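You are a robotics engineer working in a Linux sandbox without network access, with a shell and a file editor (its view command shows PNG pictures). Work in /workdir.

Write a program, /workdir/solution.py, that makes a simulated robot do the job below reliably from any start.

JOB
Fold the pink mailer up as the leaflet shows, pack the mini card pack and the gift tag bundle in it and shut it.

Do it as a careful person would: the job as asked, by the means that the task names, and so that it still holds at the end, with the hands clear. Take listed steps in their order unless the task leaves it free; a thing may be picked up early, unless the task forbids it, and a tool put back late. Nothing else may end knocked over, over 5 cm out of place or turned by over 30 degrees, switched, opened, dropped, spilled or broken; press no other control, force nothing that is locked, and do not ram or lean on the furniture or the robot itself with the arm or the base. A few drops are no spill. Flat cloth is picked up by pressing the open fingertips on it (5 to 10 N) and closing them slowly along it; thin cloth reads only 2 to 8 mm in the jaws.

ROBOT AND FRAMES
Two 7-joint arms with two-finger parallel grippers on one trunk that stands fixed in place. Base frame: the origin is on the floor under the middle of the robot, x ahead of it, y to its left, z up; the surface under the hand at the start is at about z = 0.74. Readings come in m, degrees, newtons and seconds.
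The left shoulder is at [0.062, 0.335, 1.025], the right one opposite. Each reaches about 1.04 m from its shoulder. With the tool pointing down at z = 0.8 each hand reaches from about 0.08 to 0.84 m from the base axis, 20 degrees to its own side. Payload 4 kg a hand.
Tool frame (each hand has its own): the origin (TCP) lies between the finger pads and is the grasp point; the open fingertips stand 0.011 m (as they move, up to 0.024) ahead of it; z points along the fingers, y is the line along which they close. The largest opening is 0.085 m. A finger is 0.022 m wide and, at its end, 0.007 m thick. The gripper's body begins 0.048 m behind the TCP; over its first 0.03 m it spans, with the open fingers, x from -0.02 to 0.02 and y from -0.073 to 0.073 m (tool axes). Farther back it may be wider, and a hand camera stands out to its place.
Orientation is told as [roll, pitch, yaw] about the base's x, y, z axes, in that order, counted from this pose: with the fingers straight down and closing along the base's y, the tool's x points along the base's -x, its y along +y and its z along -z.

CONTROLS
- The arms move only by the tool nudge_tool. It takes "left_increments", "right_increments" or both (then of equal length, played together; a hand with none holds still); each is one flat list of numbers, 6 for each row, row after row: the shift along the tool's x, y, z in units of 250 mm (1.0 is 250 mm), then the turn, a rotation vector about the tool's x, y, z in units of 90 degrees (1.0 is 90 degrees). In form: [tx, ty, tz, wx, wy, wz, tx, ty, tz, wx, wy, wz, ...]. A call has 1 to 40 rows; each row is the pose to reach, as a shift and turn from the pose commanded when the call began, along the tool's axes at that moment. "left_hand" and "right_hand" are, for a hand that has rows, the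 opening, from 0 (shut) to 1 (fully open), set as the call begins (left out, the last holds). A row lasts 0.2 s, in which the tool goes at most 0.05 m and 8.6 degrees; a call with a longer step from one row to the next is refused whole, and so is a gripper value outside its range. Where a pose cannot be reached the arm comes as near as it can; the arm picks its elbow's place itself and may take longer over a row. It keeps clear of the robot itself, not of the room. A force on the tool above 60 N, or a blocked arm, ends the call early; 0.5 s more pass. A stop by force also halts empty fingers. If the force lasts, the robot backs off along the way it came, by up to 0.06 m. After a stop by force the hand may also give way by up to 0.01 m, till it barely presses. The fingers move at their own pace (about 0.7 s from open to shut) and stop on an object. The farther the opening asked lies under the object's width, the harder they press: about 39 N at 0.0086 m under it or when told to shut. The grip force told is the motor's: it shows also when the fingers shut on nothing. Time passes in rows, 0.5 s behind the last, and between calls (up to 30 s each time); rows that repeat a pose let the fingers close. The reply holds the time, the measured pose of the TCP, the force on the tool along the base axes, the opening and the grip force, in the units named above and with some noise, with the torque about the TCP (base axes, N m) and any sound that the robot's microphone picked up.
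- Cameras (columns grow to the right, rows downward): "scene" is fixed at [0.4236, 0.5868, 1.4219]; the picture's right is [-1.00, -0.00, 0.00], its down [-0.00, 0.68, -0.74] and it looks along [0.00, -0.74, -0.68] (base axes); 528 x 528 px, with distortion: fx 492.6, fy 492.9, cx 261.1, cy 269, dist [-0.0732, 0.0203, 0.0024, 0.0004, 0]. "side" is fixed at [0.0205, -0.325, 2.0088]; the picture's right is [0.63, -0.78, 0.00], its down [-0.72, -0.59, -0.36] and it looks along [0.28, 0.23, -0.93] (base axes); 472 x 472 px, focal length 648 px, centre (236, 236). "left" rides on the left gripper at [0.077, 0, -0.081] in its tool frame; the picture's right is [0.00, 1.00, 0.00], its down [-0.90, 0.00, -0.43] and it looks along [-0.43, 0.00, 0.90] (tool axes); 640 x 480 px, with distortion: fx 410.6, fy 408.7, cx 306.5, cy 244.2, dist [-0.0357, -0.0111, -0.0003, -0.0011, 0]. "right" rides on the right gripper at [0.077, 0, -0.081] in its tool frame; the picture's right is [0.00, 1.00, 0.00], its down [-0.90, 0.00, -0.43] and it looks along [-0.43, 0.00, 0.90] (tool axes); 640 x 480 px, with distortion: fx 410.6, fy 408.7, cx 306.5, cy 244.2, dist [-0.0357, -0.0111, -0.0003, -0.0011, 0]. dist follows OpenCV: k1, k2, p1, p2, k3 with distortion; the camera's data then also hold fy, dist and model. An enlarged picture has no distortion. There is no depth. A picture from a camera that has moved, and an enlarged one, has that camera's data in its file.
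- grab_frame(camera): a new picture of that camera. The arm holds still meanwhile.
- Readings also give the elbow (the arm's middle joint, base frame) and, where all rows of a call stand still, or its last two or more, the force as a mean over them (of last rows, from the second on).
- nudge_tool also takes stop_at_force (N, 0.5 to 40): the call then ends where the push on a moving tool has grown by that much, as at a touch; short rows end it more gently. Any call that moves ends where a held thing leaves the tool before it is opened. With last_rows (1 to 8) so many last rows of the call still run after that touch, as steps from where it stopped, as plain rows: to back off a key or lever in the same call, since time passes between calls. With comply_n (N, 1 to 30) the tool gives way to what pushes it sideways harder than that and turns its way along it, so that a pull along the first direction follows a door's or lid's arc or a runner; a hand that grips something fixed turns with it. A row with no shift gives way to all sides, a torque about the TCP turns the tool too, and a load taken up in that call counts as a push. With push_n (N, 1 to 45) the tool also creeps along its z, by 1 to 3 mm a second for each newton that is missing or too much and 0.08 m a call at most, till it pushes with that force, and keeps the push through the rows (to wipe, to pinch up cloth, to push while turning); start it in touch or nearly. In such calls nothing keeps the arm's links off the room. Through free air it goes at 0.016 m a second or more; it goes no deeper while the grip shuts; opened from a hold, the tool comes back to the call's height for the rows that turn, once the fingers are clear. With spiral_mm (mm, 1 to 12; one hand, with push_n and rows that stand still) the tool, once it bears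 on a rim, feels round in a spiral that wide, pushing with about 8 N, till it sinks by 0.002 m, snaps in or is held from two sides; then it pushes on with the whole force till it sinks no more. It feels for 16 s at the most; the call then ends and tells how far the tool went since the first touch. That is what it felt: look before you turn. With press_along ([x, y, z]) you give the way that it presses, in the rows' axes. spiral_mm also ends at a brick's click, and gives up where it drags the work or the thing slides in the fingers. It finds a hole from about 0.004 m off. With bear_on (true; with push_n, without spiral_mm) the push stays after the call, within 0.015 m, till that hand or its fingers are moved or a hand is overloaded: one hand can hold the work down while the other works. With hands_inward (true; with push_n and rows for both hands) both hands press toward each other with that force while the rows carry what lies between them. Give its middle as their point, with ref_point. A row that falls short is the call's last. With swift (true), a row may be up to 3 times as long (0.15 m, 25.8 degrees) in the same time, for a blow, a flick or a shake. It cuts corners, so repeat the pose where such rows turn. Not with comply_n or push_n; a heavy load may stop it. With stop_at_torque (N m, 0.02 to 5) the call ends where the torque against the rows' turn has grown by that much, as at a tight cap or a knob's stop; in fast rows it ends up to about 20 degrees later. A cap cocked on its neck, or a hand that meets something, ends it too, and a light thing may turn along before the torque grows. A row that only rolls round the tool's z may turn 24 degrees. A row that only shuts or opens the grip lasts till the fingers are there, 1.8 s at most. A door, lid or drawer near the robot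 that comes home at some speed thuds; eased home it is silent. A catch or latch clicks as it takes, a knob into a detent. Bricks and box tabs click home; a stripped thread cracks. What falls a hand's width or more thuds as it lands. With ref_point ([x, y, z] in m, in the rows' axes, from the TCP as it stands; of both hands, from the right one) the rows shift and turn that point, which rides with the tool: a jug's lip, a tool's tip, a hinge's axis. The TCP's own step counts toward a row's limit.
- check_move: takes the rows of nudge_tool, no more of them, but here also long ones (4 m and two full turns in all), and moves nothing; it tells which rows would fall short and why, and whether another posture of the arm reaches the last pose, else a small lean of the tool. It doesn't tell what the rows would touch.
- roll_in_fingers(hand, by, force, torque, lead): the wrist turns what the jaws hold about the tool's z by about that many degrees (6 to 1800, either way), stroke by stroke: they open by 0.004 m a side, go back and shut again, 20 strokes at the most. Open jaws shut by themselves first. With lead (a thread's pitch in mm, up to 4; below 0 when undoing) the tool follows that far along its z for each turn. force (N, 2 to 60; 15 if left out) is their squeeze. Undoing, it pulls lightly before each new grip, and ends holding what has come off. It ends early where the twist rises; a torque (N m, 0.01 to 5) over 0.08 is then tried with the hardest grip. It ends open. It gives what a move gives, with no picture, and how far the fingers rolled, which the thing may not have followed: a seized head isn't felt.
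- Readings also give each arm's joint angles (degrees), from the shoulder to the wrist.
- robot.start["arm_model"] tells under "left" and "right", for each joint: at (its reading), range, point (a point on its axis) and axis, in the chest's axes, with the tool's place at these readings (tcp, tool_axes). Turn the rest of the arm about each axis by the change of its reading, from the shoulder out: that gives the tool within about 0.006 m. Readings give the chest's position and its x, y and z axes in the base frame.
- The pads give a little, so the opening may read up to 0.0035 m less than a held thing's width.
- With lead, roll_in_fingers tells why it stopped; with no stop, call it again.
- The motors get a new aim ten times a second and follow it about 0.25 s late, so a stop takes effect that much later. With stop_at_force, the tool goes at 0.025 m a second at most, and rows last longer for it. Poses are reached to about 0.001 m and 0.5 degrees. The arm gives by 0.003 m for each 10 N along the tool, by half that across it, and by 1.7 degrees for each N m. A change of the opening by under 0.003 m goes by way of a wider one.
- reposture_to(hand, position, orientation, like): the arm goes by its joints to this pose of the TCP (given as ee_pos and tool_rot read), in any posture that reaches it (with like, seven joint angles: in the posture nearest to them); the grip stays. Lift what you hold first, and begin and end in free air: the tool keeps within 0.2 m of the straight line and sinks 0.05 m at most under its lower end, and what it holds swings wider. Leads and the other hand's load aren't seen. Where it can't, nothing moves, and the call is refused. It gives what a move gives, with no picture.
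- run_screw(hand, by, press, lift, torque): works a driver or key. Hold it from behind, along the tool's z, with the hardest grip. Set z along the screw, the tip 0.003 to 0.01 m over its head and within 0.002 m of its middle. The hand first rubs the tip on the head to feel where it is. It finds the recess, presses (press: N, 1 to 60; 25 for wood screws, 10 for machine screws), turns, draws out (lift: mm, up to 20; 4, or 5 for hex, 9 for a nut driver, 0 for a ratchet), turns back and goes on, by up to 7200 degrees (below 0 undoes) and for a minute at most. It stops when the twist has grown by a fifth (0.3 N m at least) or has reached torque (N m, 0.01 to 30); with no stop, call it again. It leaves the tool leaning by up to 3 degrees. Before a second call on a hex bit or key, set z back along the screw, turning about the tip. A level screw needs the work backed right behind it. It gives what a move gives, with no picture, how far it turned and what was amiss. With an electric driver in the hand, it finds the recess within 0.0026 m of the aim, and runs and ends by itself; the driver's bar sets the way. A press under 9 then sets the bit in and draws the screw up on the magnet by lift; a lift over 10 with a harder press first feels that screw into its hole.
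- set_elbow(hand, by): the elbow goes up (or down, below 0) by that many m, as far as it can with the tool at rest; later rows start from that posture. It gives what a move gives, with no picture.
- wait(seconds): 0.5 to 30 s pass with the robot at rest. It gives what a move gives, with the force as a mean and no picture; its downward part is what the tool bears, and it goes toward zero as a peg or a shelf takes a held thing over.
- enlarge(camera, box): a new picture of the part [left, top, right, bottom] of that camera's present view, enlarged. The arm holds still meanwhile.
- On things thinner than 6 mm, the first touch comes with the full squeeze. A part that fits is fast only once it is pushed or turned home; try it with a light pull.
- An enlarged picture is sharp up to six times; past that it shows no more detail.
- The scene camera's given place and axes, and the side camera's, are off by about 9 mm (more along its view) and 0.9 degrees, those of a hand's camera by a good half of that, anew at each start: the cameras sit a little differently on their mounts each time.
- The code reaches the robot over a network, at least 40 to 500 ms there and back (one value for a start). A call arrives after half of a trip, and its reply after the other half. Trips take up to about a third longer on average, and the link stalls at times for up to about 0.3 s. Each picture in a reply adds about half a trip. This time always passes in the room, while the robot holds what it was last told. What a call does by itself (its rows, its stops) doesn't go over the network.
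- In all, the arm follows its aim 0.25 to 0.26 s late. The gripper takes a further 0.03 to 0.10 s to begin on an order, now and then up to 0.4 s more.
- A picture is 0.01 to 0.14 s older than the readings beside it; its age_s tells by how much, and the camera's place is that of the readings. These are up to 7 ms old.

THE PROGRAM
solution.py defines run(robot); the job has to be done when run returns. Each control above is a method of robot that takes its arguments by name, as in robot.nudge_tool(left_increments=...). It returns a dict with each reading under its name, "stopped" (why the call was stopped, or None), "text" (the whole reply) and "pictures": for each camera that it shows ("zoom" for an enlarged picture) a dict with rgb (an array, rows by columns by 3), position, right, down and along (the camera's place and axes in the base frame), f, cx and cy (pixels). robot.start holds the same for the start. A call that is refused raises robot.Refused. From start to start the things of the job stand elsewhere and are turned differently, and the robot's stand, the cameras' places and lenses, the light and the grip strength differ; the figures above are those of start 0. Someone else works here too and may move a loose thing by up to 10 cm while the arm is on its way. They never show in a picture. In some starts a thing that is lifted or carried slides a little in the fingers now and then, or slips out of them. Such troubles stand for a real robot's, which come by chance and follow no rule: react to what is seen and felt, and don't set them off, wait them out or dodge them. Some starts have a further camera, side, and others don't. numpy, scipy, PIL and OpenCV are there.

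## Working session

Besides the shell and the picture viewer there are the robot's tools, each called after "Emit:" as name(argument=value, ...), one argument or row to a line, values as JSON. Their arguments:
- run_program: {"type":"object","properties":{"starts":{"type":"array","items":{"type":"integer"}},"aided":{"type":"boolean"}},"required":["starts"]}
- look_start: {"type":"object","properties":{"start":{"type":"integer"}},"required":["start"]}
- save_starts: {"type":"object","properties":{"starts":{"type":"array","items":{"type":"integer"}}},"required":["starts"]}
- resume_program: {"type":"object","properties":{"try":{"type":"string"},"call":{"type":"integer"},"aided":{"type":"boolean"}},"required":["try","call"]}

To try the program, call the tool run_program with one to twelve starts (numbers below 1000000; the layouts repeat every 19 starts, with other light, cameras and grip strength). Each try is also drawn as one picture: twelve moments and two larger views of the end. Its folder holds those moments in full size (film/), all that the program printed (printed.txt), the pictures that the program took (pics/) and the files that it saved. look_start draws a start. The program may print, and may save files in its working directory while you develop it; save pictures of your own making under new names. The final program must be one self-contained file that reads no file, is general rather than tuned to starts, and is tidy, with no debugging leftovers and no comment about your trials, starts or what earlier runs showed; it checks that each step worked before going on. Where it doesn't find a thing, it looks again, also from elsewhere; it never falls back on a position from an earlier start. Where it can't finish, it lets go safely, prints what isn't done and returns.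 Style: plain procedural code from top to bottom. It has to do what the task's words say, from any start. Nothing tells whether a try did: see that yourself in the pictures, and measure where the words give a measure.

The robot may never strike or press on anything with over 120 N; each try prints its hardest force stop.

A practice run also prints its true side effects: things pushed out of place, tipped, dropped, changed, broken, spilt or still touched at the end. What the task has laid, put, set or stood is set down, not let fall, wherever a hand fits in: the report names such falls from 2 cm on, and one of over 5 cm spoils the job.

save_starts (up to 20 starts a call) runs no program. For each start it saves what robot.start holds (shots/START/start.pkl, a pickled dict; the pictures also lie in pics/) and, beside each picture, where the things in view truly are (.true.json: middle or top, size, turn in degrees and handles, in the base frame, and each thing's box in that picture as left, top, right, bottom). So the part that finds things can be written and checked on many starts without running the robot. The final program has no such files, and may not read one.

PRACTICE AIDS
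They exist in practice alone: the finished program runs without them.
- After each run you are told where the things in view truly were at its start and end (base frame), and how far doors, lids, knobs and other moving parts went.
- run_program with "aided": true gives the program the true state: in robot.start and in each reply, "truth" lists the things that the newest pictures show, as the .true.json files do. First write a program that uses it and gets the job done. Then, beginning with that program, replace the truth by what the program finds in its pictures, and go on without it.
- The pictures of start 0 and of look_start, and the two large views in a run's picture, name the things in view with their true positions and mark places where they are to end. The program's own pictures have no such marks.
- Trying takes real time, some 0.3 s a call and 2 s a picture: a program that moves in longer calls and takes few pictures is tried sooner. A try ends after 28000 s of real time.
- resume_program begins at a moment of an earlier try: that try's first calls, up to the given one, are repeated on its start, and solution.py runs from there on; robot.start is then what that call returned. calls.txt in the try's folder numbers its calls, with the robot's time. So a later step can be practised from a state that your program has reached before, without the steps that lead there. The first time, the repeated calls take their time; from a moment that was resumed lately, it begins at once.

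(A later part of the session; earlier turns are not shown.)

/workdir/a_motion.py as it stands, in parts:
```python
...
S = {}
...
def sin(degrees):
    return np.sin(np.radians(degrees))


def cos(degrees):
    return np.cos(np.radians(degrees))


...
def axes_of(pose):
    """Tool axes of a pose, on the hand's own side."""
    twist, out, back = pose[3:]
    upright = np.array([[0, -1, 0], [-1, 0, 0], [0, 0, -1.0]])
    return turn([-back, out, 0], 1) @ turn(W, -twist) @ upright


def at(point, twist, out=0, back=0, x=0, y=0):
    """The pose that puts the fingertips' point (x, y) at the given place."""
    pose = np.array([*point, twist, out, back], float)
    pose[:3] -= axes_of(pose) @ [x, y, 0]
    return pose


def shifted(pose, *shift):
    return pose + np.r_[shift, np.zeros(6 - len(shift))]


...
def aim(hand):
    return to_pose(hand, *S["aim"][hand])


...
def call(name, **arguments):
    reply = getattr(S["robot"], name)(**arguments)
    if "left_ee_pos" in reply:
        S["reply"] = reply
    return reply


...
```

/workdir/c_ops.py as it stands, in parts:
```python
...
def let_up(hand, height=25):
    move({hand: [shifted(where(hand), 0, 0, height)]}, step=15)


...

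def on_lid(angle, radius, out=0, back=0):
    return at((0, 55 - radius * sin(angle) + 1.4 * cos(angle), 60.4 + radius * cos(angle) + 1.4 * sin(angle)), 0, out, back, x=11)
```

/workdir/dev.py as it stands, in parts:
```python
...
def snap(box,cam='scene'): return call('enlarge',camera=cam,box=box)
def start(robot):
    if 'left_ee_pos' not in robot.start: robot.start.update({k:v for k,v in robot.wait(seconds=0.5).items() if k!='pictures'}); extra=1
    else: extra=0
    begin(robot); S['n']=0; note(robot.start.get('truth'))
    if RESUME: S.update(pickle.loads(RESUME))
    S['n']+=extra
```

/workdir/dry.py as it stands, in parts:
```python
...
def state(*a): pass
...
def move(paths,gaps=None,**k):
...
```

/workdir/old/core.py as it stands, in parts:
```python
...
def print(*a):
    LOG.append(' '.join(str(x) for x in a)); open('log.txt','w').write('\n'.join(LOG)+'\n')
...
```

Emit:
resume_program(
  try="035_start5",
  call=148,
  aided=true,
)

```text
start 5: the program ran to its end; ended at 314 s after 46 calls; force stops 0; side effects: card mailer right side is still touched; card mailer right roll is still touched; picture: runs/039_start5/film.png
truly, at the start (base frame, m): pink mailer middle [0.475, -0.041, 0.741], turned -86.0 degrees; mini card pack middle [0.557, 0.264, 0.749], turned -24.0 degrees; pink mailer inside top [0.479, -0.041, 0.743], turned -86.0 degrees; gift tag bundle middle [0.515, -0.371, 0.749], turned 172.0 degrees; pink mailer left inner wall middle [0.462, 0.141, 0.741], turned to 0.0 degrees (shut 90.0, open 0.0); pink mailer left wall top middle [0.464, 0.109, 0.741], turned to 0.0 degrees (shut 90.0, open 0.0); pink mailer right front ear middle [0.402, -0.156, 0.741], turned to -0.0 degrees (shut 90.0, open 0.0);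 pink mailer left outer wall middle [0.466, 0.076, 0.741], turned to -0.0 degrees (shut 90.0, open 0.0); pink mailer right wall top middle [0.487, -0.192, 0.741], turned to 0.0 degrees (shut 90.0, open 0.0); pink mailer right outer wall middle [0.484, -0.159, 0.741], turned to -0.0 degrees (shut 90.0, open 0.0); pink mailer right inner wall middle [0.489, -0.224, 0.741], turned to 0.0 degrees (shut 90.0, open 0.0); pink mailer left front ear middle [0.385, 0.061, 0.741], turned to -0.0 degrees (shut 90.0, open 0.0); pink mailer left back ear middle [0.549, 0.073, 0.741], turned to 0.0 degrees (shut 90.0, open 0.0); pink mailer front wall middle [0.392, -0.048, 0.741], turned to 0.0 degrees (shut 90.0, open 0.0); pink mailer right back ear middle [0.565, -0.144, 0.741], turned to 0.0 degrees (shut 90.0, open 0.0); pink mailer back wall middle [0.559, -0.035, 0.741], turned to -0.0 degrees (shut 90.0, open 0.0)
truly, at the end (base frame, m): pink mailer middle [0.445, -0.004, 0.742], turned -88.0 degrees; mini card pack middle [0.508, 0.229, 0.749], turned -21.0 degrees; pink mailer inside top [0.449, -0.004, 0.743], turned -88.0 degrees; gift tag bundle middle [0.515, -0.371, 0.749], turned 172.0 degrees; pink mailer right wall top middle [0.449, -0.089, 0.8], turned to 90.1 degrees (shut 90.0, open 0.0); pink mailer right outer wall middle [0.449, -0.093, 0.771], turned to 90.3 degrees (shut 90.0, open 0.0); pink mailer right inner wall middle [0.448, -0.086, 0.771], turned to 89.2 degrees (shut 90.0, open 0.0); pink mailer right lid wing middle [0.471, -0.08, 0.849], turned to 92.7 degrees (shut 90.0, open 0.0); pink mailer right back ear middle [0.478, -0.088, 0.769], turned to 89.8 degrees (shut 90.0, open 0.0); pink mailer right front ear middle [0.417, -0.091, 0.771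], turned to 89.8 degrees (shut 90.0, open 0.0); pink mailer tuck flap middle [0.457, -0.005, 0.914], turned to 58.5 degrees (shut 90.0, open 0.0); pink mailer lid middle [0.489, -0.003, 0.853], turned to 7.9 degrees (shut 90.0, open 0.0); pink mailer back wall middle [0.498, -0.002, 0.772], turned to 91.2 degrees (shut 90.0, open 0.0); pink mailer front wall middle [0.389, -0.007, 0.771], turned to 86.9 degrees (shut 90.0, open 0.0); pink mailer left lid wing middle [0.465, 0.073, 0.85], turned to 90.9 degrees (shut 90.0, open 0.0); pink mailer left wall top middle [0.441, 0.08, 0.801], turned to 93.3 degrees (shut 90.0, open 0.0)
truly, parts that move: pink mailer left inner wall turns from 90 (shut) to 0 (open) degrees: 0 at the start, 0 to 85.9 on the way, 85.9 at the end; pink mailer left wall top turns from 90 (shut) to 0 (open) degrees: 0 at the start, 0 to 93.7 on the way, 93.3 at the end; pink mailer right front ear turns from 90 (shut) to 0 (open) degrees: -0 at the start, -0 to 90.2 on the way, 89.8 at the end; pink mailer left outer wall turns from 90 (shut) to 0 (open) degrees: -0 at the start, -0 to 89.5 on the way, 89.5 at the end; pink mailer right wall top turns from 90 (shut) to 0 (open) degrees: 0 at the start, 0 to 90.1 on the way, 90.1 at the end; pink mailer right outer wall turns from 90 (shut) to 0 (open) degrees: -0 at the start, -0 to 90.4 on the way, 90.3 at the end; pink mailer right inner wall turns from 90 (shut) to 0 (open) degrees: 0 at the start, 0 to 89.2 on the way, 89.2 at the end; pink mailer left front ear turns from 90 (shut) to 0 (open) degrees: -0 at the start, -0 to 89.4 on the way, 89.4 at the end
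```

```bash
cd /workdir && ./lg | sed -E 's/ (L|R)(fe|be|o|t|i)=[0-9]+//g'; ./zs
```

```text
03:51:27
runs/039_start5
149    frame [445.7 -3.8 740.0 -87.2] 4
150    STATE F=87 Lw=1 Rw=1 | box [0.0 0.0 1.0] yaw -87.0 tilt 0
151 249s  L[151.0 56.4 105.9][90 85 0] F[-0.9 -0.2 -0.4] g60 Lw=1 Rw=1
152 251s  L[59.6 54.9 98.5][90 85 0] F[-0.7 0.5 -0.7] g60 F=87 B=86
153 252s  L[61.0 55.2 98.0][90 85 0] F[-0.5 -0.6 1.0] g3 lid=4 Lw=-0
154 255s  R[-1.1 86.3 200.9][0 0 1] F[-0.2 0.0 -0.7] 
155 258s  R[1.3 9.6 157.0][0 0 0] F[-1.6 -0.2 5.6] lid=5 tuck=106 Lw=2
155 258s  L[59.9 54.1 97.8][89 85 1] F[-1.6 -1.8 0.2] g3 R[1.3 9.6 157.0][0 0 0] F[-1.6 -0.2 5.6] 
156 259s  R[1.5 40.0 203.5][0 0 1] F[-0.1 -0.9 -0.3] lid=4 tuck=53 Lw=-0
157    STATE F=87 B=86 lid=4 tuck=53 Rw=1 | box [1.0 -3.0 2.0] yaw -87.0 tilt 0
158 263s  R[100.2 82.6 119.7][0 72 10] F[-0.1 1.0 0.4] 
159 266s  R[47.2 37.0 119.4][0 72 -18] F[0.4 -1.9 0.0] Rw=161
160 270s  L[60.8 56.1 98.2][91 85 0] F[0.1 1.0 0.6] g3 R[47.4 37.5 119.3][0 72 -18] F[-0.8 -1.4 -0.4] Lw=-1 Rw=162
161 272s  R[131.5 12.2 121.5][0 72 -5] F[0.1 -0.6 -0.1] Rw=93
162    frame [443.3 -4.9 740.0 -87.0] 4
163 274s  R[85.6 1.7 79.4][0 70 0] F[0.6 0.1 -0.2] 
164 275s  R[85.0 0.5 72.0][0 70 0] F[-0.1 -0.5 0.3] 
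165 277s  R[84.6 0.5 64.4][0 74 0] F[1.1 -1.6 29.9] Lw=-0
166 279s  L[61.5 58.1 98.5][90 85 0] F[-0.2 -0.4 0.2] g40 lid=1
167 280s  L[162.1 57.7 107.1][90 85 0] F[-0.5 -0.2 -0.5] g40 
168 284s  L[99.8 82.2 120.6][0 72 10] F[-0.6 -0.6 -0.8] 
169 287s  L[44.8 36.4 119.1][0 72 -18] F[1.1 -1.1 -1.1] lid=-6 Lw=161
170 291s  L[44.7 37.1 119.4][0 72 -18] F[1.8 -0.8 -0.4] R[86.2 1.1 64.4][0 74 0] F[2.9 -2.4 28.9] Lw=159
171 293s  L[130.2 10.6 119.4][0 72 -5] F[0.2 -0.3 0.1] Lw=91
172    STATE Lw=91 Rw=93 | box [0.0 2.0 2.0] yaw -88.0 tilt 1
174 299s  L[-31.8 18.5 196.8][0 0 32] F[0.2 0.7 -0.3] B=91 lid=-1
175 300s  L[-31.9 15.0 190.0][0 0 32] F[-0.4 0.1 0.0] lid=2 tuck=54
176    STATE F=87 B=91 lid=2 tuck=54 Lw=91 Rw=93 | box [0.0 2.0 2.0] yaw -88.0 tilt 1
177 302s  L[-31.2 8.3 173.5][0 0 20] F[-1.0 0.4 1.3] lid=5 tuck=75
178    STATE F=87 B=91 lid=5 tuck=75 Lw=91 Rw=93 | box [0.0 2.0 1.0] yaw -88.0 tilt 0
179 303s  L[-31.1 -9.8 153.5][0 0 10] F[0.3 -0.8 4.4] lid=15 tuck=98
180    STATE F=87 B=91 lid=15 tuck=98 Lw=91 Rw=93 | box [0.0 2.0 1.0] yaw -88.0 tilt 0
181 305s  L[-31.5 -28.6 132.7][0 0 0] F[-0.1 -0.8 3.8] lid=25 tuck=106
182    STATE F=87 B=91 lid=25 tuck=106 Lw=91 Rw=93 | box [0.0 2.0 1.0] yaw -88.0 tilt 0
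183 307s  L[-29.8 -43.9 108.1][0 0 -8] F[-0.1 1.1 -1.2] lid=8 tuck=58
184    STATE F=87 B=91 lid=8 tuck=58 Lw=91 Rw=93 | box [0.0 2.0 2.0] yaw -88.0 tilt 1
185 308s  L[-30.4 -51.8 87.1][0 0 -12] F[0.2 0.7 0.4] 
186    STATE F=87 B=91 lid=8 tuck=58 Lw=91 Rw=93 | box [0.0 2.0 2.0] yaw -88.0 tilt 1
187 310s  L[-30.5 -55.6 74.0][0 0 -15] F[1.2 -0.7 -0.2] 
188    STATE F=87 B=91 lid=8 tuck=58 Rw=93 | box [0.0 2.0 2.0] yaw -88.0 tilt 1
189 311s  L[-30.5 -56.8 63.3][0 0 -15] F[-1.0 -0.5 -0.2] 
190    STATE F=87 B=91 lid=8 tuck=58 Rw=93 | box [0.0 2.0 2.0] yaw -88.0 tilt 1
192 313s  L[-30.8 -80.9 128.3][0 0 -15] F[-0.2 0.6 -1.0] 
193    STATE F=87 B=91 lid=8 tuck=58 Lw=91 Rw=93 | box [0.0 2.0 2.0] yaw -88.0 tilt 0
['/workdir/runs/039_start5/pics/188_zoom.png', '/workdir/runs/039_start5/pics/216_zoom.png', '/workdir/runs/039_start5/pics/234_zoom.png', '/workdir/runs/039_start5/pics/237_zoom.png']
```

View /workdir/v/z.png

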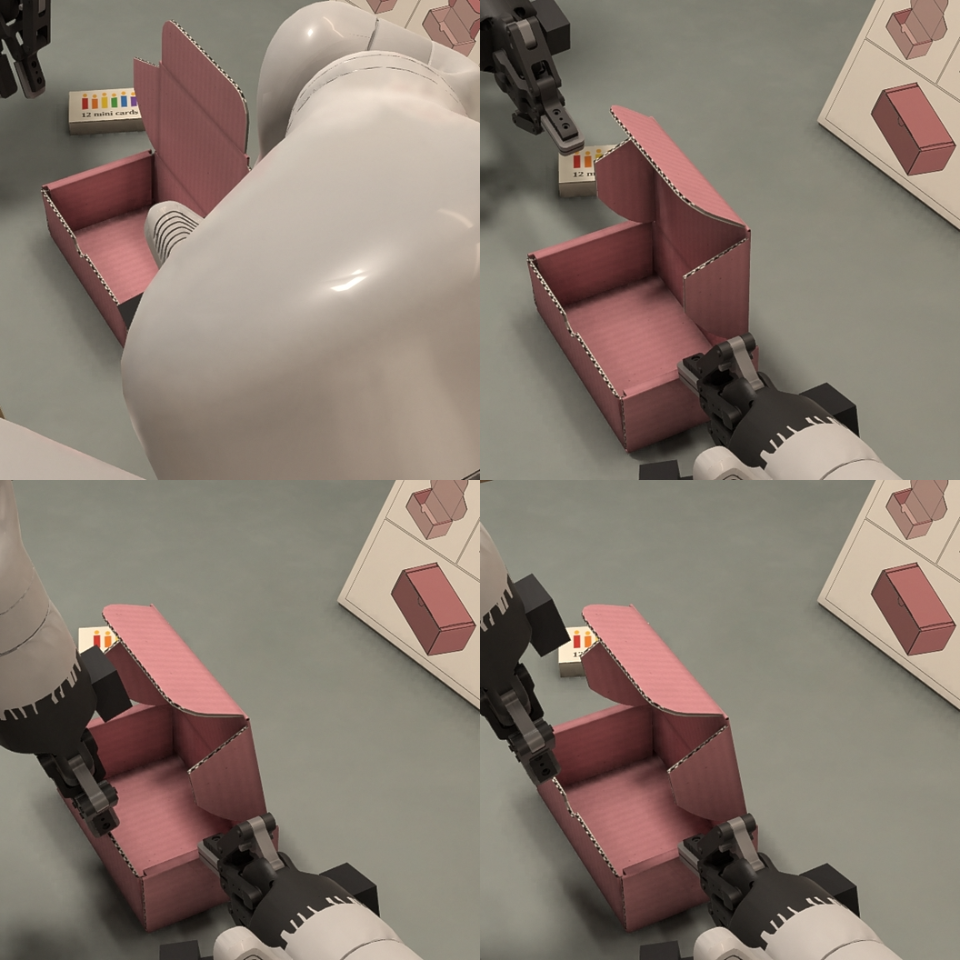

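```bash
cd /workdir && cat >> c_ops.py <<'E'


def astride(lid, tuck, back, reach=36):
    """The near finger of the open hand on the tuck flap; the far one is then behind the lid."""
    both = lid + tuck
    return at((-10, 55 - 104.5 * sin(lid) - reach * sin(both) + 1.4 * cos(both),
               60.4 + 104.5 * cos(lid) + reach * cos(both) + 1.4 * sin(both)), 90, 0, back, y=-30)
E
python3 - <<'E'
import numpy as np
exec(open('/workdir/a_motion.py').read())
print(axes_of(np.array([0,0,0,90,0,0.])).round(2))
for l,t in ((20,105),(30,106),(45,107),(60,107),(66,107),(68,107)):
    b=l+t; P=np.array([55-104.5*sin(l)-36*sin(b)+1.4*cos(b),60.4+104.5*cos(l)+36*cos(b)+1.4*sin(b)])
    best=min(np.arange(-60,60,.1),key=lambda k:abs((P+60*np.array([cos(k),-sin(k)])-[55,60.4])@[cos(l),sin(l)]-1.4)+1e3*(k<20-l))
    print(l,t,P.round(1),round(best,1),best+l)
E
```

```text
[[-1. -0.  0.]
 [-0.  1.  0.]
 [ 0.  0. -1.]]
20 105 [-11.  139.1] 32.5 52.50000000000131
30 106 [-23.3 126. ] 22.7 52.70000000000118
45 107 [-37.  103.2] 7.8 52.80000000000096
60 107 [-45.   77.9] -7.2 52.80000000000075
66 107 [-46.2  67.3] -13.2 52.800000000000665
68 107 [-46.4  63.8] -15.2 52.80000000000064
```

```bash
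cd /workdir && cat > e.py <<'E'
def run(robot):
    start(robot); S['frame'][0]+=2
    p=astride(0,52,33)
    move({'left':[np.array([150,10,210,30,30,10.]),shifted(p,30,15,30),shifted(p,0,4,8)]},gaps={'left':60})
    for l,t,b in ((0,60,33),(0,85,33),(10,100,34),(20,105,32.5),(30,106,22.7),(45,107,7.8),(60,107,-7),(67,107,-14)):
        move({'left':[astride(l,t,b)]},step=12); state('scene')
        if l==30: snap([150,130,370,350])
    snap([150,130,370,350])
    move({'left':[shifted(aim('left'),0,-10,10),shifted(aim('left'),0,-15,60)]},step=20); state('scene'); snap([150,130,370,350])
    move({'left':[shifted(on_lid(66,92),0,0,20)]},gaps={'left':0})
    for a in (70,80,90):
        move({'left':[on_lid(a,92)]},step=10); state('scene')
    move({'left':[aim('left')]},rest=6,press=-W,push_n=10); state('scene')
    let_up('left',70); state('scene'); let_up('right',30); call('wait',seconds=20); state('scene'); snap([150,130,370,350])
E
./mk 39 173
```

```text
/workdir/runs/039_start5
```

Emit:
resume_program(
  try="039_start5",
  call=173,
  aided=true,
)

```text
start 5: the program ran to its end; ended at 349 s after 37 calls; force stops 0; side effects: none; picture: runs/040_start5/film.png
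truly, at the start (base frame, m): pink mailer middle [0.475, -0.041, 0.741], turned -86.0 degrees; mini card pack middle [0.557, 0.264, 0.749], turned -24.0 degrees; pink mailer inside top [0.479, -0.041, 0.743], turned -86.0 degrees; gift tag bundle middle [0.515, -0.371, 0.749], turned 172.0 degrees; pink mailer left inner wall middle [0.462, 0.141, 0.741], turned to 0.0 degrees (shut 90.0, open 0.0); pink mailer left wall top middle [0.464, 0.109, 0.741], turned to 0.0 degrees (shut 90.0, open 0.0); pink mailer right front ear middle [0.402, -0.156, 0.741], turned to -0.0 degrees (shut 90.0, open 0.0); pink mailer left outer wall middle [0.466, 0.076, 0.741], turned to -0.0 degrees (shut 90.0, open 0.0); pink mailer right wall top middle [0.487, -0.192, 0.741], turned to 0.0 degrees (shut 90.0, open 0.0); pink mailer right outer wall middle [0.484, -0.159, 0.741], turned to -0.0 degrees (shut 90.0, open 0.0); pink mailer right inner wall middle [0.489, -0.224, 0.741], turned to 0.0 degrees (shut 90.0, open 0.0); pink mailer left front ear middle [0.385, 0.061, 0.741], turned to -0.0 degrees (shut 90.0, open 0.0); pink mailer left back ear middle [0.549, 0.073, 0.741], turned to 0.0 degrees (shut 90.0, open 0.0); pink mailer front wall middle [0.392, -0.048, 0.741], turned to 0.0 degrees (shut 90.0, open 0.0); pink mailer right back ear middle [0.565, -0.144, 0.741], turned to 0.0 degrees (shut 90.0, open 0.0); pink mailer back wall middle [0.559, -0.035, 0.741], turned to -0.0 degrees (shut 90.0, open 0.0)
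truly, at the end (base frame, m): pink mailer middle [0.469, 0.0, 0.741], turned -104.0 degrees; mini card pack middle [0.508, 0.229, 0.749], turned -21.0 degrees; pink mailer inside top [0.473, -0.001, 0.743], turned -104.0 degrees; gift tag bundle middle [0.515, -0.371, 0.749], turned 172.0 degrees; pink mailer tuck flap middle [0.415, 0.014, 0.861], turned to 47.8 degrees (shut 90.0, open 0.0); pink mailer right lid wing middle [0.447, -0.072, 0.816], turned to 93.1 degrees (shut 90.0, open 0.0); pink mailer right wall top middle [0.447, -0.082, 0.801], turned to 89.8 degrees (shut 90.0, open 0.0); pink mailer right outer wall middle [0.447, -0.085, 0.771], turned to 89.5 degrees (shut 90.0, open 0.0); pink mailer right inner wall middle [0.448, -0.078, 0.772], turned to 89.5 degrees (shut 90.0, open 0.0); pink mailer right back ear middle [0.476, -0.089, 0.769], turned to 89.5 degrees (shut 90.0, open 0.0); pink mailer right front ear middle [0.417, -0.074, 0.771], turned to 89.4 degrees (shut 90.0, open 0.0); pink mailer lid middle [0.48, -0.002, 0.833], turned to 50.7 degrees (shut 90.0, open 0.0); pink mailer front wall middle [0.415, 0.014, 0.771], turned to 87.0 degrees (shut 90.0, open 0.0); pink mailer left lid wing middle [0.486, 0.075, 0.816], turned to 91.2 degrees (shut 90.0, open 0.0); pink mailer back wall middle [0.52, -0.013, 0.771], turned to 91.3 degrees (shut 90.0, open 0.0); pink mailer left wall top middle [0.49, 0.083, 0.8], turned to 93.1 degrees (shut 90.0, open 0.0)
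truly, parts that move: pink mailer left inner wall turns from 90 (shut) to 0 (open) degrees: 0 at the start, 0 to 86 on the way, 86 at the end; pink mailer left wall top turns from 90 (shut) to 0 (open) degrees: 0 at the start, 0 to 93.7 on the way, 93.1 at the end; pink mailer right front ear turns from 90 (shut) to 0 (open) degrees: -0 at the start, -0 to 90.1 on the way, 89.4 at the end; pink mailer left outer wall turns from 90 (shut) to 0 (open) degrees: -0 at the start, -0 to 89.5 on the way, 89.5 at the end; pink mailer right wall top turns from 90 (shut) to 0 (open) degrees: 0 at the start, 0 to 90.1 on the way, 89.8 at the end; pink mailer right outer wall turns from 90 (shut) to 0 (open) degrees: -0 at the start, -0 to 90.4 on the way, 89.5 at the end; pink mailer right inner wall turns from 90 (shut) to 0 (open) degrees: 0 at the start, 0 to 89.5 on the way, 89.5 at the end; pink mailer left front ear turns from 90 (shut) to 0 (open) degrees: -0 at the start, -0 to 89.4 on the way, 89.4 at the end
```

```bash
cd /workdir && ./lg | sed -E 's/ (L|R)(fe|be|o|t|i)=[0-9]+//g'; ./zs
```

```text
03:57:52
runs/040_start5
   ! 174 ['left hand out of reach approached as far as the arm can: row 18 (row 18: joint 6 at its end (1 is at the shoulder); short by 0.007 m and 3.0 degrees)']
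174 300s  L[23.8 65.5 201.3][87 1 32] F[-1.1 -0.5 -0.3] g60 F=87 B=90 lid=-1 tuck=53 Lw=91 Rw=93
175 302s  L[-9.9 49.0 168.5][90 0 33] F[-0.6 0.7 -0.5] g60 lid=2
176    STATE F=87 B=90 lid=2 tuck=54 Lw=91 Rw=93 | box [-0.0 -1.0 1.0] yaw -87.0 tilt 0
177 303s  L[-9.5 44.0 154.5][90 0 33] F[-0.5 -1.3 3.0] g60 lid=3 tuck=76
178    STATE F=87 B=90 lid=3 tuck=76 Lw=91 Rw=93 | box [-0.0 -1.0 1.0] yaw -87.0 tilt 0
179 305s  L[-9.4 26.1 137.4][90 0 34] F[1.3 -0.2 3.0] g61 lid=13 tuck=93
180    STATE F=87 B=90 lid=13 tuck=93 Lw=91 Rw=93 | box [-1.0 -1.0 1.0] yaw -87.0 tilt 0
181 306s  L[-10.6 13.2 124.4][90 0 33] F[0.1 -0.9 4.1] g61 lid=21 tuck=102
182    STATE F=87 B=90 lid=21 tuck=102 Lw=91 Rw=93 | box [-1.0 -1.0 1.0] yaw -87.0 tilt 0
183 308s  L[-10.0 3.6 116.2][90 0 23] F[0.5 0.7 2.3] g61 lid=26 tuck=105
184    STATE F=87 B=90 lid=26 tuck=105 Lw=91 Rw=93 | box [-1.0 -1.0 1.0] yaw -87.0 tilt 0
186 310s  L[-10.2 -6.9 100.4][90 0 8] F[-0.6 1.1 1.6] g61 B=91 lid=38 tuck=110
187    STATE F=87 B=91 lid=38 tuck=109 Lw=91 Rw=93 | box [-1.0 -1.0 1.0] yaw -87.0 tilt 0
188 311s  L[-9.8 -15.1 84.0][90 0 -7] F[-1.0 1.3 1.9] g62 lid=52
189    STATE F=87 B=91 lid=52 tuck=110 Lw=91 Rw=93 | box [-1.0 -1.0 1.0] yaw -87.0 tilt 0
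190 312s  L[-9.5 -18.0 74.7][90 0 -14] F[-0.3 1.8 2.2] g61 lid=60
191    STATE F=87 B=91 lid=61 tuck=109 Lw=91 Rw=93 | box [-1.0 -1.0 1.0] yaw -87.0 tilt 0
   ! 193 ['stopped in row 3 (left hand): the held thing left the tool; the commanded pose is now the measured one']
193 314s  L[-8.6 -30.2 93.1][90 0 -14] F[0.6 -0.8 1.4] g60 lid=54 tuck=86
194    STATE F=87 B=91 lid=54 tuck=86 Lw=91 Rw=93 | box [-3.0 3.0 1.0] yaw -87.0 tilt 0
   ! 196 ['stopped in row 7 (left hand): the held thing left the tool; the commanded pose is now the measured one']
196 317s  L[-5.4 -23.5 101.1][50 0 -8] F[0.6 0.6 2.2] lid=67 tuck=63
197 319s  L[0.2 -19.4 93.5][0 0 0] F[-0.9 -0.3 1.5] lid=71
198    STATE F=87 B=91 lid=71 tuck=62 Lw=91 Rw=93 | box [-6.0 25.0 1.0] yaw -105.0 tilt 0
199 320s  L[-0.6 -24.2 77.2][0 0 0] F[0.1 -0.3 2.1] lid=80
200    STATE F=87 B=91 lid=80 tuck=62 Lw=91 Rw=93 | box [-4.0 24.0 1.0] yaw -105.0 tilt 0
201 322s  L[-0.2 -25.3 66.7][0 0 0] F[1.4 -1.9 10.2] lid=86 tuck=32
202    STATE F=87 B=91 lid=86 tuck=32 Lw=91 Rw=93 | box [-4.0 24.0 1.0] yaw -105.0 tilt 0
203 324s  L[-0.2 -25.3 66.2][0 0 0] F[1.1 -0.7 9.7] tuck=28
204    STATE F=87 B=91 lid=86 tuck=28 Lw=91 Rw=93 | box [-4.0 24.0 1.0] yaw -105.0 tilt 0
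205 326s  L[0.9 -27.1 136.2][0 0 0] F[0.5 0.4 0.0] lid=51 tuck=48
206    STATE F=87 B=91 lid=51 tuck=48 Lw=91 Rw=93 | box [-4.0 24.0 1.0] yaw -104.0 tilt 0
207 328s  R[86.3 -1.0 91.4][0 73 0] F[-0.3 -0.1 0.7] 
209    STATE F=87 B=91 lid=51 tuck=48 Lw=91 Rw=93 | box [-4.0 24.0 1.0] yaw -104.0 tilt 0
['/workdir/runs/040_start5/pics/217_zoom.png', '/workdir/runs/040_start5/pics/229_zoom.png', '/workdir/runs/040_start5/pics/236_zoom.png', '/workdir/runs/040_start5/pics/239_zoom.png', '/workdir/runs/040_start5/pics/255_zoom.png']
```

View /workdir/v/z.png

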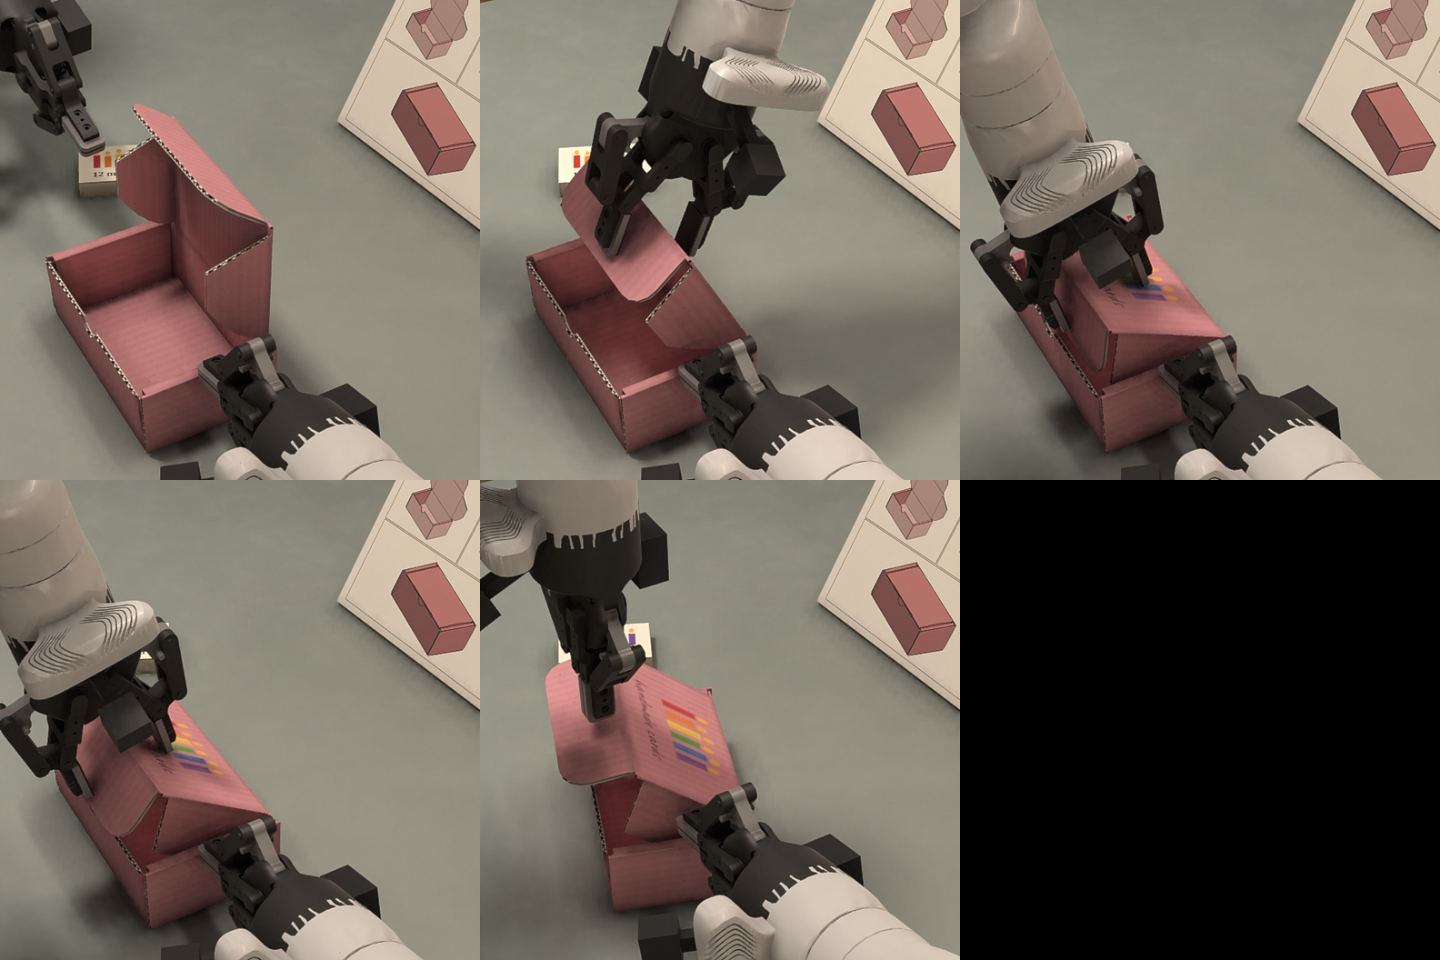

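```bash
cd /workdir && python3 - <<'E'
s=open('c_ops.py').read()
a=s.index('def on_lid')
s=s[:a]+'''def astride(lid, tuck, back):
    """The near finger of the open hand on the tuck flap; the far one is then behind the lid."""
    both = lid + tuck
    return at((-10, 54 - 104.5 * sin(lid) - 36 * sin(both) + 1.4 * cos(both),
               60.4 + 104.5 * cos(lid) + 36 * cos(both) + 1.4 * sin(both)), 90, 0, back, y=-30)


def close_lid(hand):
    path = [astride(*row) for row in ((0, 52, 24), (0, 85, 24), (10, 100, 24), (20, 105, 26), (30, 106, 25), (45, 108, 10),
                                      (60, 108, -5), (66, 108, -11))]
    move({hand: [np.array([150, -10, 200, 30, 30, 0]), shifted(path[0], 50, -10, 25, 0, 0, -12), shifted(path[0], 0, 0, 10)]}, gaps={hand: 59})
    move({hand: path}, step=12); state('scene')
    move({hand: [at((-10, -47, 66.5), 90, 0, -4, y=-30)]}, step=5); state('scene')
    move({hand: [at((-10, -10, 70.5), 90, 0, -4, y=33), at((-10, -30, 68), 90, 0, -4, y=33)]}, gaps={hand: 66}, step=10); state('scene')
    move({hand: [at((-10, -36, 63), 90, 0, -4, y=33)]}, step=10)
    move({hand: [aim(hand)]}, rest=8, press=-W, push_n=10); state('scene')
    let_up(hand, 70)
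'''
open('c_ops.py','w').write(s)
E
cat > e.py <<'E'
def run(robot):
    start(robot); S['frame'][0]+=1
    close_lid('left'); state('scene'); let_up('right',30); call('wait',seconds=20); state('scene'); snap([150,130,370,350])
E
./mk 39 173
```

```text
/workdir/runs/039_start5
```

Emit:
resume_program(
  try="039_start5",
  call=173,
  aided=true,
)

```text
start 5: the program ran to its end; ended at 336 s after 16 calls; force stops 0; side effects: none; picture: runs/041_start5/film.png
truly, at the start (base frame, m): pink mailer middle [0.475, -0.041, 0.741], turned -86.0 degrees; mini card pack middle [0.557, 0.264, 0.749], turned -24.0 degrees; pink mailer inside top [0.479, -0.041, 0.743], turned -86.0 degrees; gift tag bundle middle [0.515, -0.371, 0.749], turned 172.0 degrees; pink mailer left inner wall middle [0.462, 0.141, 0.741], turned to 0.0 degrees (shut 90.0, open 0.0); pink mailer left wall top middle [0.464, 0.109, 0.741], turned to 0.0 degrees (shut 90.0, open 0.0); pink mailer right front ear middle [0.402, -0.156, 0.741], turned to -0.0 degrees (shut 90.0, open 0.0); pink mailer left outer wall middle [0.466, 0.076, 0.741], turned to -0.0 degrees (shut 90.0, open 0.0); pink mailer right wall top middle [0.487, -0.192, 0.741], turned to 0.0 degrees (shut 90.0, open 0.0); pink mailer right outer wall middle [0.484, -0.159, 0.741], turned to -0.0 degrees (shut 90.0, open 0.0); pink mailer right inner wall middle [0.489, -0.224, 0.741], turned to 0.0 degrees (shut 90.0, open 0.0); pink mailer left front ear middle [0.385, 0.061, 0.741], turned to -0.0 degrees (shut 90.0, open 0.0); pink mailer left back ear middle [0.549, 0.073, 0.741], turned to 0.0 degrees (shut 90.0, open 0.0); pink mailer front wall middle [0.392, -0.048, 0.741], turned to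 0.0 degrees (shut 90.0, open 0.0); pink mailer right back ear middle [0.565, -0.144, 0.741], turned to 0.0 degrees (shut 90.0, open 0.0); pink mailer back wall middle [0.559, -0.035, 0.741], turned to -0.0 degrees (shut 90.0, open 0.0)
truly, at the end (base frame, m): pink mailer middle [0.443, -0.003, 0.741], turned -87.0 degrees; mini card pack middle [0.508, 0.229, 0.749], turned -21.0 degrees; pink mailer inside top [0.447, -0.003, 0.743], turned -87.0 degrees; gift tag bundle middle [0.515, -0.371, 0.749], turned 172.0 degrees; pink mailer right wall top middle [0.448, -0.088, 0.801], turned to 90.1 degrees (shut 90.0, open 0.0); pink mailer right outer wall middle [0.448, -0.092, 0.771], turned to 89.5 degrees (shut 90.0, open 0.0); pink mailer right lid wing middle [0.448, -0.079, 0.777], turned to 93.3 degrees (shut 90.0, open 0.0); pink mailer right inner wall middle [0.448, -0.085, 0.772], turned to 89.2 degrees (shut 90.0, open 0.0); pink mailer right front ear middle [0.416, -0.09, 0.771], turned to 89.5 degrees (shut 90.0, open 0.0); pink mailer right back ear middle [0.478, -0.087, 0.769], turned to 89.5 degrees (shut 90.0, open 0.0); pink mailer lid middle [0.444, -0.003, 0.798], turned to 91.2 degrees (shut 90.0, open 0.0); pink mailer front wall middle [0.388, -0.006, 0.771], turned to 86.9 degrees (shut 90.0, open 0.0); pink mailer tuck flap middle [0.392, -0.006, 0.77], turned to 88.3 degrees (shut 90.0, open 0.0); pink mailer back wall middle [0.497, -0.001, 0.771], turned to 91.3 degrees (shut 90.0, open 0.0); pink mailer left wall top middle [0.439, 0.082, 0.8], turned to 93.2 degrees (shut 90.0, open 0.0); pink mailer left front ear middle [0.407, 0.08, 0.771], turned to 89.4 degrees (shut 90.0, open 0.0)
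truly, parts that move: pink mailer left inner wall turns from 90 (shut) to 0 (open) degrees: 0 at the start, 0 to 86 on the way, 86 at the end; pink mailer left wall top turns from 90 (shut) to 0 (open) degrees: 0 at the start, 0 to 93.3 on the way, 93.2 at the end; pink mailer right front ear turns from 90 (shut) to 0 (open) degrees: -0 at the start, -0 to 90 on the way, 89.5 at the end; pink mailer left outer wall turns from 90 (shut) to 0 (open) degrees: -0 at the start, -0 to 89.5 on the way, 89.5 at the end; pink mailer right wall top turns from 90 (shut) to 0 (open) degrees: 0 at the start, 0 to 90.1 on the way, 90.1 at the end; pink mailer right outer wall turns from 90 (shut) to 0 (open) degrees: -0 at the start, -0 to 90.4 on the way, 89.5 at the end; pink mailer right inner wall turns from 90 (shut) to 0 (open) degrees: 0 at the start, 0 to 89.2 on the way, 89.2 at the end; pink mailer left front ear turns from 90 (shut) to 0 (open) degrees: -0 at the start, -0 to 89.5 on the way, 89.4 at the end
```

```bash
cd /workdir && ./lg | sed -E 's/ (L|R)(fe|be|o|t|i)=[0-9]+//g'; cp $(ls runs/041*/pics/*zoom.png | tail -1) v/z.png
```

```text
04:04:20
runs/041_start5
174 300s  L[-11.2 53.9 185.4][90 0 24] F[-0.8 -0.5 -0.4] g60 F=87 B=90 lid=-1 tuck=53 Lw=91 Rw=93
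175 303s  L[-11.5 -16.6 72.9][90 0 -11] F[-0.6 -2.4 1.3] g60 lid=66 tuck=109
176    STATE F=87 B=90 lid=66 tuck=109 Lw=91 Rw=93 | box [0.0 -0.0 1.0] yaw -87.0 tilt 0
177 304s  L[-11.4 -16.1 71.6][90 0 -5] F[-0.7 -3.8 7.5] g62 lid=70
178    STATE F=87 B=90 lid=70 tuck=109 Lw=91 Rw=93 | box [-1.0 -0.0 1.0] yaw -87.0 tilt 0
179 307s  L[-11.3 -62.9 64.5][90 0 -4] F[0.2 0.3 -0.3] g66 lid=85 tuck=94
180    STATE F=87 lid=85 tuck=94 Lw=91 Rw=93 | box [-1.0 -0.0 1.0] yaw -87.0 tilt 0
181 308s  L[-11.4 -67.9 59.7][90 0 -4] F[-0.3 0.5 0.4] g66 lid=88 tuck=91
182 310s  L[-11.6 -65.5 53.7][90 0 -5] F[1.1 2.0 9.8] g69 lid=91 tuck=88
183    STATE F=87 lid=91 tuck=88 Lw=91 Rw=93 | box [-1.0 -0.0 1.0] yaw -87.0 tilt 0
184 312s  L[-10.0 -66.3 123.3][90 0 -4] F[0.0 -0.3 0.8] g67 B=91
185    STATE F=87 B=91 lid=91 tuck=88 Rw=93 | box [-1.0 -0.0 1.0] yaw -87.0 tilt 0
186 314s  R[85.9 -0.7 92.0][0 71 0] F[0.2 0.2 -0.4]
188    STATE F=87 B=91 lid=91 tuck=88 Rw=93 | box [-2.0 -1.0 1.0] yaw -87.0 tilt 0
```

View /workdir/v/z.png

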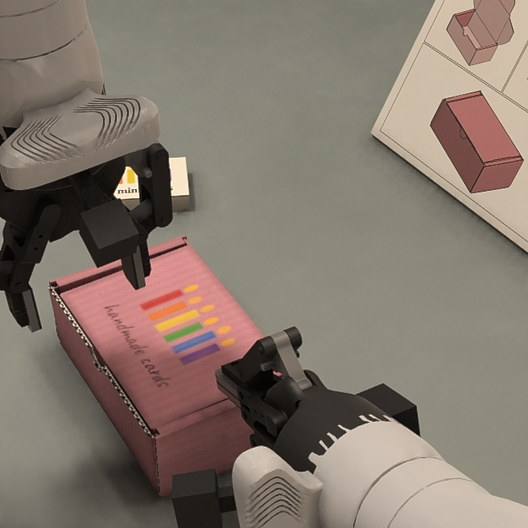

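```bash
cd /workdir && ls runs; ls old; for d in runs/026* runs/027* runs/028*; do echo $d; head -30 $d/log.txt | cut -c1-220; done
```

```text
002_start4
003_start4
004_start4
005_start4
006_start4
007_start4
008_start4
009_start4
010_start4
011_start4
012_start4
014_start23
014_start4
014_start42
016_start24
016_start43
016_start5
017_start24
017_start5
018_start24
018_start5
019_start5
020_start5
021_start5
022_start5
023_start5
024_start5
025_start5
026_start5
027_start5
028_start5
029_start5
030_start5
031_start5
032_start5
033_start5
034_start5
035_start5
036_start5
037_start5
038_start5
039_start5
040_start5
041_start5
core.py
e.py
lib0.py
t1.py
t4.py
t5.py
runs/026_start5
 71 134s  L[228.9 1.3 31.6][0 -6 0] F[-0.1 -0.2 -0.3] F=74 B=69 Rfe=78 Rbe=146 Rw=1
 72 135s  L[223.7 -1.5 5.2][0 -6 0] F[-0.6 0.7 0.2] 
 73 137s  L[218.2 0.0 0.4][0 -6 0] F[6.4 0.6 1.7] Lfe=80
 74 138s  L[218.2 0.0 0.3][0 -6 0] F[8.2 0.7 0.8] 
 75 139s  L[216.7 -0.3 12.4][0 -6 0] F[7.3 -1.0 0.3] Lt=5 Li=5
 76 141s  L[210.5 -0.4 28.9][0 -6 0] F[8.7 -0.6 3.0] Lt=14 Li=14
 77 142s  L[199.3 -0.4 43.6][0 -6 0] F[5.5 -0.7 4.0] Lbe=81 Lt=15 Li=32
 78 144s  L[184.2 -0.5 54.0][0 -6 0] F[2.8 -1.6 4.2] Lt=14 Li=52
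 79 146s  L[226.8 -0.2 8.2][0 30 0] F[-0.2 0.4 0.3] Lt=1 Li=22
80    STATE F=74 B=69 Lt=1 Li=22 Rfe=78 Rbe=146 Rw=1 | box [-2.0 -0.0 1.0] yaw -87.0 tilt 0
 81 148s  L[206.0 0.2 7.1][0 35 0] F[-0.2 -0.1 0.1] Lo=1 Lt=3 Li=24
 82 149s  L[183.5 -0.6 21.1][0 35 0] F[1.3 -0.3 0.7] Lo=3 Lt=10 Li=41
 83 150s  L[174.5 -0.1 41.7][0 35 0] F[0.5 -0.4 -0.5] Lo=17 Li=38
 84 152s  L[160.8 0.3 60.0][0 35 0] F[0.5 -1.2 -0.8] Lo=30
 85 153s  L[143.4 -0.3 76.4][0 30 0] F[0.9 0.3 0.8] Lo=43
 86 154s  L[161.2 0.9 67.6][0 28 0] F[1.1 0.8 -0.8] g44 Lo=45
 87 155s  L[143.3 0.1 78.3][0 23 0] F[0.6 -0.1 -0.4] g44 Lo=57
 88 157s  L[119.8 -0.2 84.0][0 18 0] F[0.9 0.5 0.6] g44 Lfe=83 Lo=72
 89 158s  L[100.0 -0.4 84.7][0 18 0] F[0.5 -1.3 0.7] g44 Lfe=88 Lbe=88 Lo=86 Lt=8 Li=35
 90 159s  L[86.4 0.1 78.5][0 18 0] F[1.9 0.2 -0.2] g44 Lfe=97 Lbe=95 Lo=92 Lt=11 Li=40
 91 160s  L[75.7 -0.2 69.2][0 18 0] F[1.7 1.8 2.9] g44 Lfe=110 Lbe=105 Lo=96 Lt=17 Li=51
 92 161s  L[70.9 -0.8 55.0][0 18 0] F[1.2 0.1 2.5] g44 Lbe=106 Lt=31 Li=61
 93 162s  L[69.5 -0.2 39.3][0 15 0] F[-1.2 0.0 1.2] g44 F=73 Lfe=101 Lbe=101 Lo=93 Lt=36 Li=83
 94 163s  L[72.3 -0.9 27.4][0 11 0] F[-0.5 0.5 1.9] g44 Lfe=89 Lbe=89 Lo=89 Lt=33 Li=102
 95 164s  L[76.4 -0.1 25.3][0 4 0] F[-2.7 -0.4 5.6] g45 Lt=31 Li=110
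 96 164s  L[78.0 -0.2 25.2][0 1 0] F[-9.3 -1.5 5.3] g45 Li=111
97    STATE F=73 B=69 Lfe=89 Lbe=89 Lo=89 Lt=31 Li=111 Rfe=78 Rbe=146 | box [-2.0 -0.0 1.0] yaw -87.0 tilt 0
 98 166s  L[77.0 0.7 25.8][0 1 0] F[-11.8 -0.7 6.2] g32 Li=114
 99 168s  L[77.3 0.7 25.9][0 1 0] F[-11.6 -0.4 5.4] g32 Lt=32
100    STATE F=73 B=69 Lfe=90 Lbe=89 Lo=90 Lt=32 Li=114 Rfe=78 Rbe=145 | box [-4.0 0.0 1.0] yaw -88.0 tilt 0
runs/027_start5
 48 88s  R[35.9 -121.0 4.5][0 0 -20] F[0.2 -2.6 -0.3] F=14 B=76 Lfe=1
 49 90s  R[35.9 -29.0 35.3][0 0 -20] F[0.3 -4.9 1.4] F=136 Lfe=-2 Rfe=-2
 50 92s  R[36.0 -26.5 33.9][0 0 -12] F[0.5 -4.2 6.3] F=140 Lfe=-9 Rfe=-9
 51 93s  R[35.8 -24.6 31.8][0 0 -12] F[2.3 -10.5 10.9] F=143 Lfe=-16 Rfe=-16
 52 94s  R[35.4 -20.9 29.9][0 0 -12] F[3.3 -9.9 16.2] F=146 Lfe=-23 Rfe=-23
 53 95s  R[35.1 -19.2 27.8][0 0 -12] F[5.4 -13.7 22.6] F=148 Lfe=-30 Rfe=-30
 54 96s  R[35.3 -17.8 25.5][0 0 -13] F[5.9 -14.8 27.9] F=151 Lfe=-42 Rfe=-42
 55 97s  R[35.1 -15.6 21.6][0 0 -13] F[5.8 -13.0 29.5] F=156 Lfe=-59 Rfe=-59
 56 108s  L[44.0 11.2 3.2][0 31 -1] F[1.6 6.2 21.3] R[34.6 -14.2 19.9][0 0 -13] F[5.3 -9.2 24.8] F=158 Lfe=-68 Rfe=-68
 57 110s  R[35.4 -92.6 42.8][0 0 -20] F[0.1 -0.8 -0.1] F=94 Lfe=-38 Rfe=-38
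58    STATE F=94 B=76 Lfe=-38 Rfe=-38 | box [-2.0 1.0 1.0] yaw -86.0 tilt 0
 59 111s  R[78.3 -112.7 72.4][0 5 -20] F[0.3 0.9 -0.1] 
 60 113s  R[97.8 -89.7 20.7][0 5 -20] F[0.6 0.2 -0.1] 
 61 114s  R[113.3 -76.3 20.2][0 5 -20] F[-1.0 -0.6 -0.3] Rfe=-24
 62 115s  R[118.0 -53.5 20.8][0 15 -15] F[-0.1 -0.9 -0.2] Rfe=14
 63 116s  R[111.7 -35.5 21.1][0 28 -6] F[2.3 -3.0 2.6] B=75 Rfe=41
 64 117s  R[91.9 -23.6 21.0][0 35 0] F[0.4 0.1 0.5] F=92 Rfe=87
 65 118s  R[77.4 -23.6 21.9][0 35 3] F[1.3 0.9 -0.1] F=89 Rfe=132
 66 119s  R[60.0 -33.5 21.0][0 35 5] F[1.8 0.7 -0.6] F=81 Rfe=166
 67 120s  R[75.7 -23.8 20.2][0 35 3] F[0.7 1.1 0.8] Rfe=130
 68 121s  R[91.5 -24.7 21.0][0 35 0] F[-0.5 -0.3 0.4] Rfe=88
 69 124s  R[35.0 -88.1 44.0][0 0 -20] F[-0.0 -0.5 0.9] Rfe=85
70    STATE F=81 B=75 Lfe=-38 Rfe=85 | box [-3.0 2.0 1.0] yaw -84.0 tilt 0
 71 126s  R[34.3 -61.8 50.6][0 0 -20] F[0.6 -0.5 -0.5] F=90
 72 127s  R[34.3 -88.3 46.1][0 0 -20] F[-0.2 -0.5 0.2] 
73    STATE F=90 B=75 Lfe=-38 Rfe=85 | box [-2.0 2.0 1.0] yaw -84.0 tilt 0
runs/028_start5
39    frame [443.0 -3.9 740.0 -87.2] 8
 40 61s  R[51.1 26.9 41.0][180 25 0] F[1.2 2.5 5.1] B=136 lid=2 Lfe=1 Lbe=-1 Rbe=-1 Rw=1
 41 64s  R[50.2 25.0 29.4][180 26 -1] F[0.4 4.3 24.4] B=147 Lbe=-20 Rbe=-20
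 42 73s  L[167.9 3.9 2.8][-2 21 0] F[0.5 -1.6 24.5] R[50.1 20.7 22.3][180 25 -1] F[-0.9 2.1 13.1] B=157 Lbe=-60 Rbe=-60
 43 75s  R[65.0 97.8 99.2][181 49 19] F[-0.4 0.0 -0.2] B=94 Lbe=-31 Rbe=-31
44    STATE B=94 lid=1 Lfe=1 Lbe=-31 Rbe=-31 Rw=1 | box [0.0 -0.0 2.0] yaw -87.0 tilt 0
45    frame [443.0 -3.9 740.0 -87.2] 8
 46 77s  L[169.3 0.6 30.5][-2 20 1] F[0.1 -0.7 -0.2] 
 47 85s  L[42.0 6.1 21.7][0 30 0] F[0.2 -0.5 -0.7] R[35.5 -137.5 20.9][0 0 -20] F[0.6 -0.2 0.0] F=13 B=92
 48 86s  L[43.0 5.1 9.2][0 30 0] F[0.3 0.4 0.0] 
 49 88s  L[42.6 4.9 3.6][0 31 -1] F[2.2 -2.1 25.5] 
 50 90s  R[34.1 -120.4 3.9][0 0 -20] F[0.1 -0.6 0.0] 
 51 92s  R[36.6 -27.0 36.3][0 0 -20] F[1.9 0.1 5.3] F=133 Lfe=-0
 52 95s  R[36.9 -19.7 27.5][0 0 -21] F[6.6 -0.7 21.4] F=146 Lfe=-31 Rfe=-27
 53 104s  L[42.1 5.5 3.4][0 31 0] F[-0.7 0.6 22.2] R[36.8 -19.6 27.4][0 0 -21] F[6.3 -1.2 21.4] 
 54 106s  R[37.2 -94.5 42.7][-1 0 -19] F[-0.5 -0.4 -0.5] F=87 Lfe=-15 Rfe=-13
55    STATE F=87 B=92 lid=1 Lfe=-15 Lbe=-31 Rfe=-13 Rw=1 | box [40.0 -2.0 2.0] yaw -92.0 tilt 0
 56 108s  R[79.6 -109.7 70.2][0 5 -20] F[-0.4 0.1 0.3] 
 57 109s  R[101.7 -86.6 14.8][0 5 -20] F[0.2 1.4 0.1] 
 58 112s  R[62.1 -32.7 19.1][0 35 5] F[4.8 -3.3 9.6] F=145 B=90 Lfe=-26 Rfe=-25
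59    STATE F=144 B=90 lid=1 Lfe=-26 Lbe=-31 Rfe=-25 | box [39.0 11.0 1.0] yaw -84.0 tilt 0
 60 115s  R[110.2 89.0 21.8][0 52 24] F[13.9 -0.8 14.5] F=142 Lfe=-16 Lt=1 Lw=-41 Rfe=-11
 61 118s  R[61.4 32.4 15.0][0 50 -15] F[2.6 -1.9 0.7] F=113 B=110 lid=2 Rfe=-10
 62 120s  R[136.8 15.2 24.8][0 45 0] F[-0.2 0.0 0.3] F=87
63    STATE F=87 B=110 lid=3 Lfe=-16 Lbe=-31 Lt=1 Lw=-41 Rfe=-10 Rw=1 | box [25.0 74.0 1.0] yaw -47.0 tilt 0
 64 124s  L[56.2 2.6 77.8][0 30 0] F[-0.2 0.6 0.2] R[69.5 -54.5 87.7][90 25 -3] F[0.4 0.1 -0.2] g44 B=94 Lw=-20
 65 125s  R[44.5 -54.4 32.4][90 25 -3] F[-0.2 -0.3 0.3] g44 
 66 127s  R[44.8 -55.3 32.6][90 25 -3] F[-0.2 -0.4 1.2] 
67    STATE F=87 B=94 lid=2 Lfe=-16 Lbe=-31 Lt=1 Lw=-20 Rfe=-10 Rw=1 | box [31.0 74.0 2.0] yaw -46.0 tilt 0
 68 130s  L[102.7 -85.9 15.3][0 5 -20] F[-0.8 -0.5 0.5] 
```

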